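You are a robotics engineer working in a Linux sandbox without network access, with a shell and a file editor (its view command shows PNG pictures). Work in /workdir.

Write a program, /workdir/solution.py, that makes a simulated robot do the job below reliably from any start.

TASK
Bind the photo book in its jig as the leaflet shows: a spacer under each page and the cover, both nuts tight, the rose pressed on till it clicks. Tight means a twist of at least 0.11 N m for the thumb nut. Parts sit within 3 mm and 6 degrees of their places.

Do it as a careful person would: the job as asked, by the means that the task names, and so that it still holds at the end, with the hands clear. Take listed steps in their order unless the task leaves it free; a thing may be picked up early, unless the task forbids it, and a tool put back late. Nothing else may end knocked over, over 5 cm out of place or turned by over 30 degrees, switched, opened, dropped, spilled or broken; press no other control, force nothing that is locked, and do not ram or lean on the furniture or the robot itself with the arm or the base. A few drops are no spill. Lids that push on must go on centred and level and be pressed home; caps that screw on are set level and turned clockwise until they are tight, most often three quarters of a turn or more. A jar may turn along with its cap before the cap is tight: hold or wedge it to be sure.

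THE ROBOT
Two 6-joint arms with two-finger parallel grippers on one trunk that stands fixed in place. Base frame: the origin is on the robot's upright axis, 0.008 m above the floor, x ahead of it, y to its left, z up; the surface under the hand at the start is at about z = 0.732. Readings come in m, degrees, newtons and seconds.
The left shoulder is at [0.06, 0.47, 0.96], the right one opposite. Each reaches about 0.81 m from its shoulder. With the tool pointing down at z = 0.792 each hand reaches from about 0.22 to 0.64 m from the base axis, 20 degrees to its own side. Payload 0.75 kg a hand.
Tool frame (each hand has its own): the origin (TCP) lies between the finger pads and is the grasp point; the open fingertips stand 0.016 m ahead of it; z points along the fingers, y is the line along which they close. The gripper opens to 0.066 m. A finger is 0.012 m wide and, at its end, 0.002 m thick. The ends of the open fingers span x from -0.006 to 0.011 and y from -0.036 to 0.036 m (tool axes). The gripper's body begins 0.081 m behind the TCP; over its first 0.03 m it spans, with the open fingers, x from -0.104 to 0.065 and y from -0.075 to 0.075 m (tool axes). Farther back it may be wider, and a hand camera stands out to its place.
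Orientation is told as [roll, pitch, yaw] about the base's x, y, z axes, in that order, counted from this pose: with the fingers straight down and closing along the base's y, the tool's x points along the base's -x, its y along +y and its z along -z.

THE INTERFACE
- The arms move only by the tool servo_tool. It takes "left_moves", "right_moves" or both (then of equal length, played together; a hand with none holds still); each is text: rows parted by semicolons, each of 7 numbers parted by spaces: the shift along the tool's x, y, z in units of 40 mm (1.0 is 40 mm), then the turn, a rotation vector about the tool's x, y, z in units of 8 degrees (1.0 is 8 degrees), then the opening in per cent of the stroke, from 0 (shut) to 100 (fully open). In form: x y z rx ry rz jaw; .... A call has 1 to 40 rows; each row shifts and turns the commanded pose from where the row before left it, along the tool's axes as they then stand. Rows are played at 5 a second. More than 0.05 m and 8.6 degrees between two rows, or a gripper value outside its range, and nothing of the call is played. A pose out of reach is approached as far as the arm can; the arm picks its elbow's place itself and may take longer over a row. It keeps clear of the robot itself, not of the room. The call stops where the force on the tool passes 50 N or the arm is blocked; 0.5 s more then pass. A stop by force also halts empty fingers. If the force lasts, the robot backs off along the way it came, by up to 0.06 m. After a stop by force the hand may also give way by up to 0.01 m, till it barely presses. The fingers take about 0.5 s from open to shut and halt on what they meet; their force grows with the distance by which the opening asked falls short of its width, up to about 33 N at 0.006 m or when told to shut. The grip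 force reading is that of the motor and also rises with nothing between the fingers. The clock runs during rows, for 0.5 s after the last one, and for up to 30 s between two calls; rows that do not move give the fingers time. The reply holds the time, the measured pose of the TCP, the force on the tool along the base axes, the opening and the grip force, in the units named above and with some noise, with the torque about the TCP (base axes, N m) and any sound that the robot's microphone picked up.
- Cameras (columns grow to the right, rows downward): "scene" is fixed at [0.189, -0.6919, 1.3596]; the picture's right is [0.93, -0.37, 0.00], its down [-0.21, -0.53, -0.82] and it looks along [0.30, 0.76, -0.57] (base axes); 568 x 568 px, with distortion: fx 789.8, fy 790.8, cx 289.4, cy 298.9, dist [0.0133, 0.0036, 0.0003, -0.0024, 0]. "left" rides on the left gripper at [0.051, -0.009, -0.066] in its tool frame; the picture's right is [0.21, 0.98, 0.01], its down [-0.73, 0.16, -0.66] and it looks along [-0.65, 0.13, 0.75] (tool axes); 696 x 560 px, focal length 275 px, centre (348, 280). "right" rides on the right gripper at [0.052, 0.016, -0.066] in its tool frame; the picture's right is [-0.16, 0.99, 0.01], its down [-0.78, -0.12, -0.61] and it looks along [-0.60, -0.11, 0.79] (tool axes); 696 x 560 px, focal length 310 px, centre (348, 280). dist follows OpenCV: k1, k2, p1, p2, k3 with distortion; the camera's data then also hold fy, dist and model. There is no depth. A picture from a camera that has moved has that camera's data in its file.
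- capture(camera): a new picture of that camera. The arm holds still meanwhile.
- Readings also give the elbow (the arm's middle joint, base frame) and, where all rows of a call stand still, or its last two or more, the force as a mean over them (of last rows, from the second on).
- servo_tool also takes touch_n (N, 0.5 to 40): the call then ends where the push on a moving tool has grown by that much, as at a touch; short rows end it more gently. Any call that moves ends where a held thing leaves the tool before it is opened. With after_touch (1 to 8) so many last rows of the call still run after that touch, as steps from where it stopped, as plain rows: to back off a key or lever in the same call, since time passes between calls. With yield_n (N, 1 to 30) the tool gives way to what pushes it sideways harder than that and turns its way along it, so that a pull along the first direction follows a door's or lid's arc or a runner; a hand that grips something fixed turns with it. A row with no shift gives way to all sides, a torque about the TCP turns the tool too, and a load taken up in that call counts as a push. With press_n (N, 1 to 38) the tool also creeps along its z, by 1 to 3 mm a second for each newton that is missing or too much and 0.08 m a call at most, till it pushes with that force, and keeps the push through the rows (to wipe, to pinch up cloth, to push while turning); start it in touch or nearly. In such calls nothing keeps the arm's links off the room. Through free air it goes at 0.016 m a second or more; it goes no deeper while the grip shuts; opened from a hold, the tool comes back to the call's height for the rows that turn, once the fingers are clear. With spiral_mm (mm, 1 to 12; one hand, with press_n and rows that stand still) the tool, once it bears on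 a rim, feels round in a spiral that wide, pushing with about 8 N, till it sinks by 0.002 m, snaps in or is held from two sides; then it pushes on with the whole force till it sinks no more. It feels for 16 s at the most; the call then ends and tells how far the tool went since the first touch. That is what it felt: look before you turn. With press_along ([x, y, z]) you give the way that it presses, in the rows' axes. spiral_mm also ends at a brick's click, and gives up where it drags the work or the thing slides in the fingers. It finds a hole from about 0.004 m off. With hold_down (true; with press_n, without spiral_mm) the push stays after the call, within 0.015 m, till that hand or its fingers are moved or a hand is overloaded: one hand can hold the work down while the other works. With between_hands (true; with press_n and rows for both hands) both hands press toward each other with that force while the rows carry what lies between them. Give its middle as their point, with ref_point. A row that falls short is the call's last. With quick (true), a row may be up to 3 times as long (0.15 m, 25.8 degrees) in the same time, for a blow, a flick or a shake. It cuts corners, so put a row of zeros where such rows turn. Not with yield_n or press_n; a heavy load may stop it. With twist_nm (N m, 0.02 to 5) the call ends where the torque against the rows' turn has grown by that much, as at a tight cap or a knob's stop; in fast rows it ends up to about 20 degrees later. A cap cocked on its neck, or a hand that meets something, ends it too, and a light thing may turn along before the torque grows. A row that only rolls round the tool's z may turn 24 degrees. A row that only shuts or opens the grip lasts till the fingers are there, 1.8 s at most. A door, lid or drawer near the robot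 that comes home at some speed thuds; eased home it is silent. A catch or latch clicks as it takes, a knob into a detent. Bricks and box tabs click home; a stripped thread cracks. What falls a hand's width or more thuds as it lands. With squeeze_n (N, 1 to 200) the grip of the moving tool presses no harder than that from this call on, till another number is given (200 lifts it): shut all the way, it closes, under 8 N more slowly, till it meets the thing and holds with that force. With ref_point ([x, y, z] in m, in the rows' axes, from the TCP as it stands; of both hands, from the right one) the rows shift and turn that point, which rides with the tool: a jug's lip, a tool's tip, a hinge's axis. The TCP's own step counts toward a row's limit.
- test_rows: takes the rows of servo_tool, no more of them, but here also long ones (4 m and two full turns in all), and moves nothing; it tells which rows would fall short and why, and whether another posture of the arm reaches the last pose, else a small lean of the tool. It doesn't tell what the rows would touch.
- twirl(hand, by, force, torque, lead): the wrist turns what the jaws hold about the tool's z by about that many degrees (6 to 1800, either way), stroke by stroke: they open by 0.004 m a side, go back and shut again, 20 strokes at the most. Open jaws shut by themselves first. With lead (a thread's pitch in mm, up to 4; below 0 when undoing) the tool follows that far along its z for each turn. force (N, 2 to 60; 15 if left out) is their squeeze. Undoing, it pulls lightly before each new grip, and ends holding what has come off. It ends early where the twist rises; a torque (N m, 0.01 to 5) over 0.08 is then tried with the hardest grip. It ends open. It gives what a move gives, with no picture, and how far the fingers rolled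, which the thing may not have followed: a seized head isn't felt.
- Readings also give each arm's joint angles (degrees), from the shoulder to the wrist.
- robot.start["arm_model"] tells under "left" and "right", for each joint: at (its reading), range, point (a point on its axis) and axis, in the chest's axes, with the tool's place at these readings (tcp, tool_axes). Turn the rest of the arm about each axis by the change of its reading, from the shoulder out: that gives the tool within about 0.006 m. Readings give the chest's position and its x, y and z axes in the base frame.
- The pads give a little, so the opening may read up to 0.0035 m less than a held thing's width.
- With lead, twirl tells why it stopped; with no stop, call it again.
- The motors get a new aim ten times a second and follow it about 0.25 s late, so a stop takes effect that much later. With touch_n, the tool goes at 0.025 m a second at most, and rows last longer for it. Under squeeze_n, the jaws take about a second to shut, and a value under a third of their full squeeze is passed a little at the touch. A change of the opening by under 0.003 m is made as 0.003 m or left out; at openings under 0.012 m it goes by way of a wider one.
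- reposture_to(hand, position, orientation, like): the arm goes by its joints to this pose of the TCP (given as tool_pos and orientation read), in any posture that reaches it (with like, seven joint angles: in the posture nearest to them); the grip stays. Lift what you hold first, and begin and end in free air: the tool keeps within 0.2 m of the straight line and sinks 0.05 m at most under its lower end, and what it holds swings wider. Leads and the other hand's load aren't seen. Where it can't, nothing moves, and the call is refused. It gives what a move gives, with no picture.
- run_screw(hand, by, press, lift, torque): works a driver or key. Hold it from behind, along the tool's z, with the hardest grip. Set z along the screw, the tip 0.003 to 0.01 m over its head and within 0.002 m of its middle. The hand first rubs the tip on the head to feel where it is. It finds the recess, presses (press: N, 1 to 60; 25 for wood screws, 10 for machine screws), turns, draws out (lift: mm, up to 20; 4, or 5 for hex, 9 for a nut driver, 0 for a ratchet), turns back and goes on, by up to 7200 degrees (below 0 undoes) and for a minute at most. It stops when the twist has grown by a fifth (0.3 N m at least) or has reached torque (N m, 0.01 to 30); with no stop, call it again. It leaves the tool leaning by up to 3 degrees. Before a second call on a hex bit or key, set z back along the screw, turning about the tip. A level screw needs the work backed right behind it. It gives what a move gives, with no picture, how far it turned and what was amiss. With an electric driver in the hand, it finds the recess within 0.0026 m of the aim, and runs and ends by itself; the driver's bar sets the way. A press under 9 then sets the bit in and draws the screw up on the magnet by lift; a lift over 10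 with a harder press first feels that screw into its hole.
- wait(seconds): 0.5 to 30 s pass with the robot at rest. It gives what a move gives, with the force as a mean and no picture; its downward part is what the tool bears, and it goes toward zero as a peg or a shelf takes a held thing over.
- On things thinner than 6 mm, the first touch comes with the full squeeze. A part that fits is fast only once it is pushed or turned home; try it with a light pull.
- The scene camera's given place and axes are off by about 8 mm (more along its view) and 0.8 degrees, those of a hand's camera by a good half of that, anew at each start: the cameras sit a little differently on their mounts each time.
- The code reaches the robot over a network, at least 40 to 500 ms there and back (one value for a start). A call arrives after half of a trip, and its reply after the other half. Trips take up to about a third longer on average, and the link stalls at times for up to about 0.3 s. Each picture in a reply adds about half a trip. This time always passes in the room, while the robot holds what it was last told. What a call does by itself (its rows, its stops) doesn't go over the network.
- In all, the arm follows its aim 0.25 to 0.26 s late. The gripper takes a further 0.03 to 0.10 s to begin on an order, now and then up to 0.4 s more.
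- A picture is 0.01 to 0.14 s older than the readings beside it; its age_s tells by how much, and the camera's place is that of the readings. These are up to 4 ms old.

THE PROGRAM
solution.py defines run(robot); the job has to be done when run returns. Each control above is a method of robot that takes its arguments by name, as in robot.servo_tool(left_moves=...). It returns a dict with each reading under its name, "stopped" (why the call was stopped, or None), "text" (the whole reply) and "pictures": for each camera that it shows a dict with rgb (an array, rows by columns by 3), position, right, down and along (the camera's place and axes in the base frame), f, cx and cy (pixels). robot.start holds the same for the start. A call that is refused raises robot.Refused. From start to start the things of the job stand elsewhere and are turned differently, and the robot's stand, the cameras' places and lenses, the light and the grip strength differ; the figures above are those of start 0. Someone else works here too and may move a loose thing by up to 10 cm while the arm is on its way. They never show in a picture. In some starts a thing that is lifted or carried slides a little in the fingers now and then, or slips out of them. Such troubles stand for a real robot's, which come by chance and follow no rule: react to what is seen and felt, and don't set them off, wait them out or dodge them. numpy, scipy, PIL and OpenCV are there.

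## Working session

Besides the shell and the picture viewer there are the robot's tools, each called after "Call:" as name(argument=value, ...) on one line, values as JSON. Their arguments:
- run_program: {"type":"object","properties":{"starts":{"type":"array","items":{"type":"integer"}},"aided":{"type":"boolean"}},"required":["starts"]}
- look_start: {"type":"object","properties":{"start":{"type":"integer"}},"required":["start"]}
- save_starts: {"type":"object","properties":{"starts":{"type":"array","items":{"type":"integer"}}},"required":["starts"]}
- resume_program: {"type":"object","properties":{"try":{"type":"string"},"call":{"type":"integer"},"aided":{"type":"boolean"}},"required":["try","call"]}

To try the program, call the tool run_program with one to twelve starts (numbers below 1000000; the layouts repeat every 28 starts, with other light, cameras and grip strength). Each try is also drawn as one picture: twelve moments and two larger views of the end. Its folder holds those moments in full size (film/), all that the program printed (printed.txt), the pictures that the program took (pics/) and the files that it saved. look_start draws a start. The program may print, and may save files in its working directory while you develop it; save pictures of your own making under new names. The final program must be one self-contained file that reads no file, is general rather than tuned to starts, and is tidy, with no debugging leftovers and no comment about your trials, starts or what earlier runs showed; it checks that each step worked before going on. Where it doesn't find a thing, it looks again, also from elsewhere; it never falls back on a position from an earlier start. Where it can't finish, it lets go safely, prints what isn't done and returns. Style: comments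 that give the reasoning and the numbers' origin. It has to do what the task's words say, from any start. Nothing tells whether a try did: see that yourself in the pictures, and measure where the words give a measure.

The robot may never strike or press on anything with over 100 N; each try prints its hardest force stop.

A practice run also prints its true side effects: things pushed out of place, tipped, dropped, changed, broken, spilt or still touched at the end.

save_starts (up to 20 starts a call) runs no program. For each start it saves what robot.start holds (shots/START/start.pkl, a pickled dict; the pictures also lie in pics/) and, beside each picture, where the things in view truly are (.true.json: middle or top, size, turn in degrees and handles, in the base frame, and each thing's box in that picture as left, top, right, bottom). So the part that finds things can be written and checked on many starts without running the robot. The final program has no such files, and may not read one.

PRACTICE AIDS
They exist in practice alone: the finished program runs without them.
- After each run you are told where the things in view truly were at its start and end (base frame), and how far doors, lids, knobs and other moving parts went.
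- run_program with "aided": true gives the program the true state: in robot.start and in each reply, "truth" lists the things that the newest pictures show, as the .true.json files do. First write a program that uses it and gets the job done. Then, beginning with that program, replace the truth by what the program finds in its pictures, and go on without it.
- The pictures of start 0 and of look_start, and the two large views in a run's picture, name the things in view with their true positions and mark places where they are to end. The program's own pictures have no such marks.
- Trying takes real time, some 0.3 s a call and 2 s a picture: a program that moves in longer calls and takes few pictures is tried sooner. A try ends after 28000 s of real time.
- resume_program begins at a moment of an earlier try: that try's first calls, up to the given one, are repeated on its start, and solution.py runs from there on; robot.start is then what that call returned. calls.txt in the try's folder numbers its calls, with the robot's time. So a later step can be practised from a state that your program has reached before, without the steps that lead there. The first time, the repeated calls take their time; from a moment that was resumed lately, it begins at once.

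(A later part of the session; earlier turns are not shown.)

View /workdir/v/a.png

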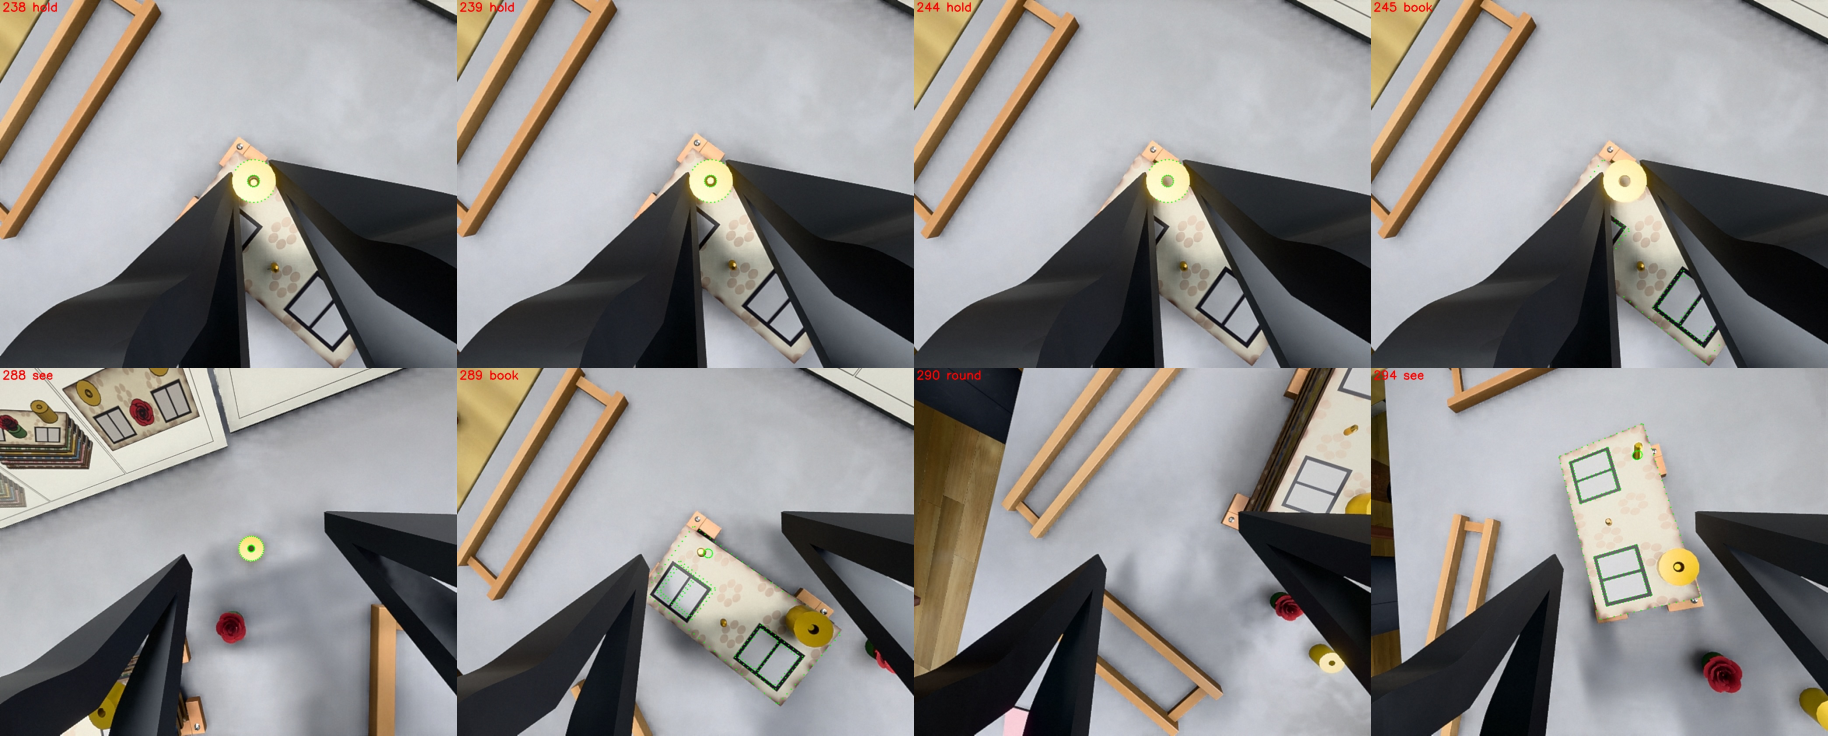

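```bash
cd /workdir && ls && wc -l src/*.py && grep -n -i 'drag' runs/040_start125/log.txt | head -40 | cut -c1-220
```

```text
__pycache__
an12.py
build.sh
cal
cal.lock
cal18.py
cal5.pkl
chk.py
dev.py
dist.py
e10.py
e11.py
e12.py
e3.py
e4.py
e5.py
e6.py
e7.py
e8.py
e9.py
ed.py
exp2.py
exp2r.py
fake.py
fing.py
fitk.py
g.sh
h.py
hy.py
hy2.py
hy3.py
hy4.py
inj.py
jigpx.py
kf.py
kf2.py
kin.py
lag.py
lay.py
log.pkl
mc.py
meas.py
mem.txt
mkstate.py
mont.py
o1
o2
pics
replay.py
res.py
rows.pkl
runs
sfm.py
shots
simarm.py
sm.py
solution.py
src
src_bak21
src_bak31
src_bak32
src_bak33
src_bak34
src_bak36
src_bak38
st7.py
start0
state2.pkl
stiff.py
t.py
t2.py
t20.py
t21.py
t22.py
t23.py
t24.py
t25.py
t26.py
t27.py
t28.py
t29.py
t3.py
t4.py
t5.py
t6.py
t7.py
t8.py
t9.py
th.py
top.py
tq.py
tr.py
tw.py
tws.py
v
   181 src/a_kin.py
   168 src/b_view.py
   135 src/c_fit.py
   263 src/d_arm.py
    46 src/e_survey.py
    53 src/f_parts.py
   173 src/g_seek.py
   429 src/h_plan.py
   394 src/i_hand.py
    47 src/j_leaf.py
   219 src/k_job.py
  2108 total
43: 14     drag [31.11 -3.08 -4.43  0.74  0.18 -0.19] [34.58 -5.38  0.  ] op 0.0 gf 24.8 F [-9.6, 7.9, 4.3] M [-0.2, -0.23, 0.14]
44: 14     drag [33.22 -4.46 -3.36  0.6   0.49 -0.38] [34.58 -5.38  0.  ] op 0.0 gf 24.7 F [-10.3, 9.6, 7.0] M [-0.15, -0.24, 0.06]
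45: 14     drag [28.54 -4.76 -5.63  0.84  0.46 -0.23] [24.7  -3.84  0.  ] op 0.0 gf 24.3 F [8.9, -8.0, -7.2] M [0.21, 0.22, -0.19]
46: 14     drag [24.91 -3.36 -5.71  0.82  0.47 -0.15] [24.7  -3.84  0.  ] op 0.0 gf 24.7 F [9.8, -8.7, -7.7] M [0.22, 0.25, -0.2]
47: 14     drag [24.43 -3.75 -5.62  0.82  0.47 -0.25] [24.7  -3.84  0.  ] op 0.0 gf 24.3 F [9.4, -7.7, -6.6] M [0.2, 0.28, -0.24]
51: 22     drag [33.72 -2.42 -3.52  0.48  0.2  -0.26] [34.6  -5.27  0.  ] op 0.0 gf 25.8 F [-8.9, 7.4, 3.6] M [-0.17, -0.27, 0.15]
52: 22     drag [34.54 -4.32 -4.33  0.39  0.21 -0.41] [34.6  -5.27  0.  ] op 0.0 gf 26.1 F [-8.1, 8.9, 3.7] M [-0.11, -0.32, 0.01]
53: 22     drag [25.31 -4.98 -6.09  0.74  0.48 -0.5 ] [24.71 -3.77  0.  ] op 0.0 gf 25.1 F [10.6, -8.6, -6.9] M [0.14, 0.22, -0.18]
54: 22     drag [24.25 -3.79 -6.09  0.63  0.39 -0.27] [24.71 -3.77  0.  ] op 0.0 gf 26.1 F [8.4, -8.5, -7.8] M [0.11, 0.07, -0.03]
55: 22     drag [24.44 -3.69 -5.8   0.63  0.39 -0.17] [24.71 -3.77  0.  ] op 0.0 gf 25.3 F [1.5, -2.0, -8.1] M [-0.17, -0.34, 0.11]
59: 30     drag [33.64 -3.68 -3.75  0.47  0.09  0.14] [34.61 -5.21  0.  ] op 0.0 gf 24.4 F [-8.2, 6.3, 2.9] M [-0.18, -0.24, 0.16]
60: 30     drag [34.34 -4.08 -4.05  0.3   0.21 -0.17] [34.61 -5.21  0.  ] op 0.0 gf 23.9 F [-7.2, 8.2, 3.7] M [0.03, -0.11, -0.1]
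61: 30     drag [25.49 -3.86 -7.48  0.73  0.48 -0.3 ] [24.72 -3.72  0.  ] op 0.0 gf 24.7 F [9.0, -7.3, -7.5] M [0.22, 0.28, -0.2]
62: 30     drag [24.08 -3.65 -6.89  0.64  0.49 -0.27] [24.72 -3.72  0.  ] op 0.0 gf 24.3 F [9.5, -8.9, -6.4] M [0.2, 0.25, -0.22]
63: 30     drag [24.77 -4.17 -6.31  0.63  0.28  0.03] [24.72 -3.72  0.  ] op 0.0 gf 24.3 F [-7.1, 5.5, 1.1] M [-0.16, -0.18, 0.14]
67: 38     drag [34.04 -2.75 -4.07  0.47  0.19  0.24] [34.62 -5.12  0.  ] op 0.0 gf 24.1 F [-8.3, 8.0, 2.4] M [-0.22, -0.27, 0.22]
68: 38     drag [33.59 -4.06 -3.97  0.37 -0.   -0.12] [34.62 -5.12  0.  ] op 0.0 gf 24.9 F [-7.1, 6.8, 3.4] M [0.15, 0.15, -0.12]
69: 38     drag [25.63 -4.63 -6.92  0.72  0.27 -0.11] [24.73 -3.66  0.  ] op 0.0 gf 25.0 F [9.3, -8.0, -6.8] M [0.21, 0.21, -0.24]
70: 38     drag [24.74 -3.63 -6.9   0.81  0.27 -0.15] [24.73 -3.66  0.  ] op 0.0 gf 24.1 F [9.4, -9.0, -6.8] M [0.22, 0.25, -0.18]
71: 38     drag [24.12 -2.93 -6.8   0.8   0.27 -0.06] [24.73 -3.66  0.  ] op 0.0 gf 24.4 F [9.2, -8.4, -6.5] M [0.21, 0.25, -0.15]
75: 46     drag [33.57 -1.45 -4.51  0.65  0.08  0.16] [34.67 -4.78  0.  ] op 0.0 gf 25.3 F [-9.1, 8.0, 2.8] M [-0.19, -0.28, 0.18]
76: 46     drag [34.68 -4.74 -4.85  0.39  0.19 -0.01] [34.67 -4.78  0.  ] op 0.0 gf 25.4 F [-8.2, 8.4, 3.3] M [-0.08, -0.29, 0.0]
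77: 46     drag [25.52 -2.81 -6.97  0.82  0.47 -0.15] [24.77 -3.41  0.  ] op 0.0 gf 25.2 F [9.9, -8.2, -7.2] M [0.24, 0.28, -0.2]
78: 46     drag [25.02 -4.01 -7.09  0.73  0.47 -0.1 ] [24.77 -3.41  0.  ] op 0.0 gf 24.9 F [8.0, -6.6, -7.8] M [0.09, 0.05, -0.15]
79: 46     drag [23.81 -2.81 -6.29  0.73  0.48 -0.11] [24.77 -3.41  0.  ] op 0.0 gf 25.4 F [9.4, -9.2, -6.7] M [0.23, 0.23, -0.18]
83: 54     drag [33.88 -1.99 -3.37  0.29  0.21  0.22] [34.68 -4.73  0.  ] op 0.0 gf 25.6 F [-9.0, 7.5, 3.7] M [-0.24, -0.27, 0.17]
84: 54     drag [34.25 -3.88 -3.96  0.39  0.3  -0.01] [34.68 -4.73  0.  ] op 0.0 gf 25.9 F [-8.7, 7.3, 2.8] M [-0.13, -0.38, 0.01]
85: 54     drag [24.8  -3.25 -6.99  0.83  0.57 -0.15] [24.77 -3.38  0.  ] op 0.0 gf 25.4 F [9.5, -8.1, -6.6] M [0.21, 0.23, -0.2]
86: 54     drag [24.39 -3.75 -7.    0.73  0.58 -0.11] [24.77 -3.38  0.  ] op 0.0 gf 25.8 F [8.9, -7.5, -6.5] M [0.23, 0.22, -0.22]
87: 54     drag [25.18 -3.05 -6.99  0.82  0.57  0.05] [24.77 -3.38  0.  ] op 0.0 gf 25.8 F [1.5, -3.1, -6.4] M [0.01, -0.13, -0.06]
92: 62     drag [  8.41 -11.43  -3.76   0.91   2.07  -1.17] [ 32.17 -13.8    0.  ] op 0.0 gf 25.6 F [-18.5, 11.3, 27.2] M [-0.1, 0.05, 0.28]
107: 86     drag [10.68 -7.65 -1.42  2.32  3.52 -1.62] [ 32.7  -12.47   0.  ] op 0.0 gf 26.0 F [-22.3, 20.3, 34.0] M [-0.01, 0.28, 0.14]
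108: 86     drag [ 30.15 -17.33  -1.68   1.59   3.44  -2.11] [ 32.7  -12.47   0.  ] op 0.0 gf 25.8 F [-22.5, 17.7, 32.6] M [-0.07, 0.31, 0.11]
109: 86     drag [48.5  -9.89 -2.   -0.46  0.03  0.11] [23.36 -8.91  0.  ] op 0.0 gf 26.1 F [9.1, -11.8, 0.2] M [0.23, 0.22, -0.24]
110: 86     drag [30.86 -3.88 -0.42  0.11 -0.52  0.83] [23.36 -8.91  0.  ] op 0.0 gf 25.8 F [10.3, -4.9, 3.0] M [0.19, 0.17, -0.18]
111: 86     drag [27.84 -5.47 -0.44  0.11 -0.44  1.22] [23.36 -8.91  0.  ] op 0.0 gf 25.7 F [12.9, -5.1, 4.1] M [0.29, 0.24, -0.28]
```

```bash
cd /workdir && cat src/i_hand.py
```

```text
# ---------------------------------------------------------------------------- handling

CARRY = 14                              # mm above the posts, or above what has been set on them
TIGHT = 0.11                            # N m, as the task asks
TWIST_DOUBT = 0.02                      # N m: the scatter of a mean of three twist readings


class Hand:
    """What one arm does with the parts: each step is watched by its own camera."""

    def __init__(self, arm, bench):
        self.arm, self.bench = arm, bench
        self.part = self.hold = None    # what it holds, and that part's pose in the tool's frame

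    def size(self, table, part=None):
        return table[(part or self.part).kind] * self.bench.mm

    def aloft(self, T):
        """T at the height where the fingertips and what they hold clear everything."""
        low = put(T, TIPS)
        if self.part:
            low = np.r_[low, put(T @ self.hold, SHAPES[self.part.kind].rows[:, :3] * self.bench.mm)]
        standing = [p for p in self.bench.bound + self.bench.loose if p is not self.part and self.bench.on_book(p)]
        top = max([self.bench.at(0, 0, POST_TOP)[2, 3]] + [p.T[2, 3] for p in standing])
        if self.part in self.bench.bound:       # the whole book only has to clear its jig
            top = self.bench.table
        return raised(T, top + CARRY * MM - low[:, 2].min())

    def rise(self):
        here = self.arm.T
        if self.aloft(here)[2, 3] > here[2, 3] + 3 * MM:
            self.arm.glide(self.aloft(here))

    def holes(self):
        """The mouths of the held part's holes, in its own frame."""
        kind = self.part.kind
        holes = [(0, 0)] if kind in ROUND else [(HOLE_X * s, HOLE_Y * (kind != "spacer")) for s in SIDES]
        return np.array([(*hole, -THICKNESS[kind]) for hole in holes]) * self.bench.mm

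    def holding(self):
        """The opening reads up to 3.5 mm less than a held part's width; a skewed grip is wider."""
        return self.part is not None and self.arm.jaw == 0 and abs(self.arm.opening - self.size(WIDTH)) < 6 * MM

    def see_hold(self):
        """Measures how the part sits in the fingers, since it may slide at any time."""
        view = self.arm.look()
        if not self.holding():
            raise Trouble("the part is not in the fingers")
        kind = self.part.kind
        fit = refit([view], kind, view.tool @ self.hold, self.bench.scale, [2, 1.5, 1.5, 1.5, 3, 1.5])
        log('    hold',gap(view.tool@self.hold,fit.T)/U,'q%.2f'%fit.quality,'op%.1f'%(self.arm.opening/MM));snap(view,'hold',[(SHAPES[kind],fit.T)],self.bench.scale) #DBG
        if fit.quality < LEAST_QUALITY[kind] - GLARE:
            raise Trouble("the part cannot be made out in the fingers")
        self.hold, self.part.T = inv(view.tool) @ fit.T, fit.T
        view.hide(self.bench.outline(self.part))
        return view

    def see_part(self, part):
        """Measures a part from close by, and its loose neighbours as well."""
        view, bench = self.arm.look(), self.bench
        if part in bench.bound:
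            bench.hide_all_above(part, view)
        for other in [part] + [p for p in bench.loose if p is not part and norm(p.T[:3, 3] - part.T[:3, 3]) < 0.05]:
            fit = refit([view], other.kind, other.T, bench.scale, [2, 2, 1, 1, 1, 1.5])
            if other is part: log('    see',other.name,gap(other.T,fit.T)/U,'z%.2f'%((fit.T[2,3]-bench.book[2,3])/bench.mm),'q%.2f'%fit.quality);snap(view,'see',[(SHAPES[part.kind],fit.T)],bench.scale) #DBG
            if fit.quality > LEAST_QUALITY[other.kind] + (-GLARE if other is part else 0.08):
                other.T, other.lost = bench.stood(other.kind, fit.T), False
            elif other is part:
                part.lost = True
                raise Trouble("the part is no longer where it was")
        view.hide(bench.outline(part))
        return view

    def reach_down(self, T, height, within):
        """Lowers the fingers to T from exactly above it. Returns how far they stay short."""
        self.arm.home_in(raised(T, height), within, TIPS)
        self.arm.home_in(T, 2.5 * MM, TIPS, 6, 0.7 * MM)
        return self.arm.T[2, 3] - T[2, 3]

    def shove(self, plan):
        arm, part = self.arm, plan.part

        def along(share, height=0):
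            return pose(share * plan.shift + height * UP) @ plan.tool

        arm.jaw, part.lost = plan.opening, True
        arm.travel(self.aloft(plan.tool))
        arm.glide(along(0, 20 * MM))
        if self.reach_down(plan.tool, 17 * MM, MM) > 5 * MM:
            part.snags.append(put(arm.T, TIPS.mean(0)))
            raise Trouble("the fingers did not get down to the spacer")
        if part.leans:
            arm.set_jaw(0)
            arm.glide(along(1), learn=False)
            # If it was pinched by its faces it now stands on its edge, and a finger brushes it over.
            arm.set_jaw(plan.opening)
            arm.glide(along(1, 8 * MM))
            arm.glide(along(2.2, 8 * MM))
        else:
            arm.glide(along(1), learn=False)
            arm.glide(along(0.8, 2 * MM))
        part.T = pose(plan.shift * 0.75) @ part.T
        self.rise()

    def drag(self, plan):
        """The pads hold better on the card than the card does on what it lies on."""
        arm, part = self.arm, plan.part
        arm.jaw, part.lost = 0, True
        arm.travel(self.aloft(plan.tool))
        arm.glide(raised(plan.tool, 6 * MM))
        self.reach_down(plan.tool, 3 * MM, 2 * MM)
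        # A hand that bears down trails its aim by a centimetre, so each stretch is made up for once.
        aim = -UP * MM
        for goal in np.repeat([plan.shift * (1 + plan.TOO_FAR / norm(plan.shift)), plan.shift], [2, 3], 0):
            left = (goal - gap(plan.tool, arm.T)[:3]) * [1, 1, 0]
            arm.follow([arm.posture(pose(aim + s * left) @ plan.tool) for s in eased(6)], False, force=4)
            aim = aim + left
            log('    drag',gap(plan.tool,arm.T)/U,goal/MM,state(arm)) #DBG
        part.T = pose(plan.shift) @ part.T
        self.rise()

    def pick(self, part, grip):
        arm, bench = self.arm, self.bench
        width = self.size(WIDTH, part)
        arm.jaw = min(width + 30 * MM, STROKE)
        arm.travel(self.aloft(part.T @ grip))
        self.see_part(part)
        spare = bench.clearance(part, part.T @ grip, part in bench.bound) * MM
        if spare < 1.5 * MM:
            raise Trouble("there is no room for the fingers")
        play = np.clip(spare / 2, 1.6 * MM, 4 * MM)      # between each pad and the part
        arm.jaw = width + 2 * play
        depth = -put(grip, TIPS)[:, 2].min()
        arm.glide(raised(part.T @ grip, depth + 13 * MM))
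        self.see_part(part)
        # The heights are good to about a millimetre, so what holds the fingers up may also be the mat.
        leeway = (3 if part.kind in ROUND else 1.5) * MM + len(part.snags) * 0.6 * MM
        if self.reach_down(part.T @ grip, depth + 3 * MM, play / 3) > leeway:
            part.snags += list(put(arm.T, [TIPS.mean(0) + [0, side * arm.opening / 2, 0] for side in SIDES]))
            raise Trouble("the fingers did not get down beside the part")
        self.part, self.hold = part, inv(arm.T) @ part.T
        self.hold[1, 3] = inv(grip)[1, 3]               # the fingers centre it
        self.taken = part.T, self.hold
        arm.set_jaw(0)
        log('    shut',state(arm)) #DBG
        if not self.holding():
            raise Trouble("the fingers did not close on the part")
        self.rise()
        if part in bench.loose:
            self.see_hold()

    def lower(self, T):
        """Lowers the held part to T in short steps, and gives up where something holds it up.

        Before that it is eased to and fro: the first spacer's end can catch on the jig's corner,
        and so can any side of the whole book.
        """
        arm, tool, stride = self.arm, T @ inv(self.hold), 8 * MM
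        easing = [T[:3, 0] * x * MM for x in (0, 0, 1.5, -1.5, 0)]
        if self.part in self.bench.bound:
            stride, easing = 3 * MM, easing + [round_about(k) * (3 + k / 3) for k in range(1, 13)]
        while easing and (left := arm.T[2, 3] - tool[2, 3]) > 0.9 * MM:
            arm.nudge(pose(easing[0] + UP * max(left - stride, 0)) @ tool, learn=False)
            if left<9*MM or len(easing)<5: log('      lower',gap(tool,arm.T)/U) #DBG
            if arm.T[2, 3] - tool[2, 3] > left - 1.5 * MM:
                easing.pop(0)

    def let_go(self):
        """Opens only a little at first: a page's frame is 7 mm from the spacer."""
        arm = self.arm
        arm.set_jaw(arm.opening + 5.5 * MM)
        self.part.T, self.part = arm.T @ self.hold, None
        self.rise()
        arm.set_jaw(STROKE)

    def put_down(self, T, measure=True):
        arm, part = self.arm, self.part
        arm.travel(self.aloft(T @ inv(self.hold)))
        if measure:
            self.see_hold()
        above = raised(T @ inv(self.hold), 10 * MM)
        arm.glide(above)
        arm.home_in(above, (0.7 if part in self.bench.bound else 3) * MM, put(self.hold, self.holes()))
        self.lower(T)
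        self.let_go()
        self.see_part(part)

    def release(self):
        """Opens fingers that carry nothing. A part that has left them has to be sought anew."""
        if self.part and not self.holding():
            self.part.T, self.part.lost, self.part = self.arm.T @ self.hold, True, None
        if self.part is None and self.arm.jaw == 0:
            self.arm.set_jaw(self.arm.opening + 6 * MM)

    def put_back(self):
        """Lets go just where the part was taken, which is in reach however it has slid."""
        if self.part:
            place, self.hold = self.taken
            self.put_down(place, measure=False)

    def see_book(self, view):
        """The book lies loose in its jig, so it is measured anew before each part goes on."""
        bench, board, free = self.bench, self.bench.board, view.free.copy()
        bench.hide_all_above(board, view)
        level = [0.4 * MM, 0.1 * DEG, 0.1 * DEG]

        def board_near(T):
            return Fit([view], SHAPES[board.kind], T, bench.scale, [2 * MM, 2 * MM, *level, DEG, 1e-4], (2.5, 1.5, 1, 0.7))

        rough = board_near(board.T)
        if 0.12 < rough.quality < 0.75:
            # It is in view, but not just there: a stretched arm may be off by a centimetre.
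            shifts = np.array(list(product(range(-10, 11, 2), range(-6, 7, 3), [0]))) * MM
            best = max((board_near(board.T @ pose(shift)) for shift in shifts), key=lambda fit: fit.quality)
            rough = best if best.matched > 0.72 and best.quality > rough.quality + 0.08 else rough
        log('    book',gap(board.T,rough.T)/U,'q%.2f'%rough.quality) #DBG
        if rough.quality < 0.6:
            snap(view,'book',[(SHAPES[board.kind],rough.T)],bench.scale) #DBG
            return False
        bench.shift_book(levelled(rough.T @ inv(board.T) @ bench.book))
        if bench.bare_posts:
            # A board has 0.4 mm of play on the posts, so they are fitted by themselves as well.
            view.free = free
            bare = Shape([], [(x, y, r, max(low, bench.height), top, 0) for x, y, r, low, top, _ in POSTS if np.sign(x) in bench.bare_posts])
            starts = [bench.book] + [pose([*rough.T[:2, 3], bench.book[2, 3]] + 0.4 * MM * rz(k * 90 * DEG)[0], rz(heading(rough.T)))
                                     for k in range(4)]
            spread = [0.4 * MM, 0.4 * MM, 0.1 * MM, *level[1:], 0.4 * DEG, 1e-4]
            fine = max((Fit([view], bare, T, bench.scale, spread, (1, 0.7)) for T in starts), key=lambda fit: fit.quality)
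            log('    posts',(gap(bench.book,fine.T)/U)[[0,1,5]],'q%.2f'%fine.quality,'%.2f'%fine.seen);self.part or snap(view,'book',[(SHAPES[board.kind],rough.T),(bare,fine.T)],bench.scale) #DBG
            if fine.quality > 0.6:
                bench.shift_book(levelled(fine.T))
                board.T = levelled(rough.T)
        return True

    def see_on_book(self, part):
        """Measures a part and the book under it from one picture. Tells whether the book was made out."""
        view = self.see_part(part)
        measured, seen = part.T, self.see_book(view)
        part.T = measured               # it does not shift again with the book
        return seen

    def thread(self, slant):
        """Sets the held part's holes over the posts, or the rose over its peg, and slides it down."""
        arm, bench, part, kind = self.arm, self.bench, self.part, self.part.kind
        holes = self.holes()
        way = ((PEG_HEIGHT if kind == "rose" else POST_TOP - bench.height) - ROUND.get(kind, 0)) * bench.mm
        # A board has to be past the tapered tips. A round part slides on by itself, and a nut must
        # not be drawn back: once it has caught the thread, the whole book comes with it.
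        enough = (1.4 if kind in ROUND else 3.8) * MM

        def tool(height):
            return raised(bench.place(kind) @ slant, way + height) @ inv(self.hold)

        def hover():
            arm.glide(tool(7 * MM))
            return self.see_book(self.see_hold())

        arm.travel(self.aloft(tool(0)))
        book_seen = hover()
        for attempt in range(9):
            if attempt % 2:
                # The miss may have shifted the book. From in front, the part does not hide it.
                grip = inv(self.hold)
                aside = [-np.sign(grip[0, 0]) * 30 * MM - grip[0, 3], -WIDTH[kind] * MM - 12 * MM, 0]
                self.rise()
                arm.travel(self.toward(self.aloft(tool(0)), bench.book[:3, :3] @ aside))
                self.see_book(self.see_hold())
                arm.travel(self.aloft(tool(0)))
                book_seen = hover()
            arm.home_in(pose(round_about(attempt // 2)) @ tool(2 * MM), 0.5 * MM, put(self.hold, holes), height=1.2 * MM)
            # Short steps keep the push light, or it would tip the book. They slant inward,
            # since a hand that is held up gives way outward by a third of the step.
            inward, stalls = -rz(arm.q[0])[:, 0], 0
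            while (height := arm.T[2, 3] - tool(0)[2, 3]) > -enough - 0.8 * MM and stalls < (4 if height > -0.6 * MM else 8):
                step = min(2.5 * MM, max(1.2 * MM, 2 * MM - height))
                aim = inward * step / 3 + round_about(attempt // 2 + max(stalls - 1, 0) * (height < -0.6 * MM))
                arm.nudge(pose(aim) @ tool(min(height, 0) - step), learn=height > 1.5 * MM and not stalls)
                log('      in',gap(tool(0),arm.T)/U) #DBG
                stalls += arm.T[2, 3] - tool(0)[2, 3] > height - 0.6 * MM
            self.see_book(self.see_hold())
            depths = (put(tool(0) @ self.hold, holes) - put(arm.T @ self.hold, holes))[:, 2]
            if depths.min() > enough:
                if kind not in ROUND:
                    self.lower(bench.place(kind) @ slant)
                self.let_go()
                self.see_on_book(part)
                part.lost = not bench.in_place(part)
                return
            log('    MISSED',depths/MM) #DBG
            lowest = arm.T
            if not hover() and book_seen and depths.max() > enough:
                arm.glide(lowest, learn=False)
                self.let_go()
                part.lost = True
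                raise Trouble("the part has jammed on one post, and the book came up with it")
        raise Trouble("the part did not go on")

    def turn_nut(self, nut, stroke):
        """Screws a nut down, stroke by stroke, and returns the twist (N m) that it bore at the end."""
        arm, bench = self.arm, self.bench
        width, middle = self.size(WIDTH, nut), [inv(stroke.grip)[:3, 3]]

        def tool(turn):
            return pose(nut.T[:3, 3], rz(turn)) @ stroke.grip

        def borne():
            """Less the readings' doubt. Pads that lean far slip from flat to flat, with one peak in a stroke."""
            return max(np.mean(twists[-3:]) - 3 * TWIST_DOUBT, twists[-1] / 3, np.mean(peaks[-10:]) - TWIST_DOUBT)

        arm.jaw, twists, peaks, book_seen = width + 12 * MM, [0] * 3, [0] * 10, False
        arm.travel(self.aloft(tool(stroke.first)))
        self.see_part(nut)
        arm.glide(raised(tool(stroke.first), 2 * MM))
        # The thread takes five turns; beyond eight something is amiss.
        for _ in range(int(8 * 360 * DEG / (stroke.first - stroke.last)) + 4):
            turn, seen_before = stroke.first, book_seen
            book_seen = self.see_on_book(nut)
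            if seen_before and not book_seen:
                raise Trouble("the book does not lie as it did")
            arm.home_in(tool(turn), 0.8 * MM, middle, 7)
            level = arm.T[2, 3] - tool(turn)[2, 3]
            if not -2.3 * MM < level < 4 * MM:          # the tips would scrape the cover, or barely hold
                arm.glide(raised(tool(turn), 2 * MM))
                continue
            arm.set_jaw(0)
            if abs(arm.opening - width) > 4 * MM:
                raise Trouble("the fingers did not close on the nut")
            L=[];n0=len(twists) #DBG
            peaks.append(0)
            while turn > stroke.last + 3 * DEG and borne() < TIGHT:
                off, snug = gap(raised(tool(turn), level), arm.T), max(twists[-5:]) > 0.07
                if snug and norm(off[:2]) > 2 * MM and turn < stroke.first:
                    break               # the pads are rolling off the nut
                if off[2] > 2.5 * MM:
                    break               # lifted by 6 mm, the book would leave its jig
                # So the hand aims a little low and bears down. Small errors are left alone, so that
                # joints which need not turn stay still.
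                force = 2.5 + np.clip(off[2] / MM, -1, 2)
                kept = np.r_[off[:2] * (1 if norm(off[:2]) < MM else 0.3), level - MM, np.clip(off[3:5], -0.7 * DEG, 0.7 * DEG), 0]
                left = turn - stroke.last
                step = left / np.ceil(left / ((9 if snug else 25) * DEG))
                arm.follow([arm.posture(nudged(tool(turn - s * step), kept)) for s in (0.2, 0.5, 0.8, 1)], False, force)
                turn -= step
                twists.append(arm.twist())
                peaks[-1] = max(peaks[-1], twists[-1])
                HOOK(self,nut,twists,turn) #DBG
                L.append(gap(raised(tool(turn),level),arm.T)[:5]/U[:5]) #DBG
            L and log('    stroke',np.round(np.array(twists[n0:])*100).astype(int),'lv%.1f'%(level/MM),'lo',np.min(L,0).round(1),'hi',np.max(L,0).round(1),'op%.1f'%(arm.opening/MM),'proud %.1f'%(bench.proud(nut)/MM)) #DBG
            arm.set_jaw(width + 12 * MM)
            if borne() >= TIGHT:
                break
            back = stroke.first - turn
            arm.follow([arm.posture(raised(tool(turn + s * back), MM)) for s in eased(back / (9 * DEG))])
        self.rise()
        self.see_on_book(nut)
        return borne()

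    def press_rose(self, rose):
        """Presses on the rose with the shut fingertips, harder and harder until it snaps home."""
        arm = self.arm
        tilt = np.arcsin(arm.T[2, 0])
        touch = grip_pose(0, heading(arm.T @ pose(R=ry(-tilt) @ DOWN)), tilt, 0)
        arm.travel(self.aloft(rose.T @ touch))
        self.see_part(rose)
        arm.set_jaw(0)
        arm.glide(raised(rose.T @ touch, 5 * MM))
        arm.home_in(raised(rose.T @ touch, 1.5 * MM), 0.8 * MM, TIPS)
        q = arm.posture(raised(rose.T @ touch, -MM))
        for force in range(1, 26, 3):           # with the joints' friction, that is short of the 50 N stop
            if "snap" not in arm.heard:
                arm.bear_down(q, force)
                log('      press',force,gap(rose.T@touch,arm.T)/U,state(arm)) #DBG
        self.rise()
        arm.set_jaw(STROKE)
        self.see_part(rose)

    def toward(self, T, shift):
        """T shifted that far, or as far that way as the arm reaches."""
        poses = [pose(share * shift) @ T for share in (1, 0.75, 0.5, 0.25, 0)]
        return max(poses, key=lambda P: min(room(self.arm.chain.reading(P)), DEG))

    def look_over_posts(self, tool):
        """A picture from straight above the posts, with the hand turned as it is to work there."""
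        across = self.bench.book[:3, 1]
        self.arm.jaw = STROKE
        self.arm.travel(self.toward(raised(self.aloft(tool), 15 * MM), across * (across @ (self.bench.at(0, HOLE_Y, 0) - tool)[:3, 3])))
        return self.arm.look()


def round_about(count):
    """No shift at first, then shifts of 0.7 mm, the tips' taper being 1 mm, in ever new directions."""
    return rz(count * 137 * DEG)[0] * 0.7 * MM * (count > 0)
```

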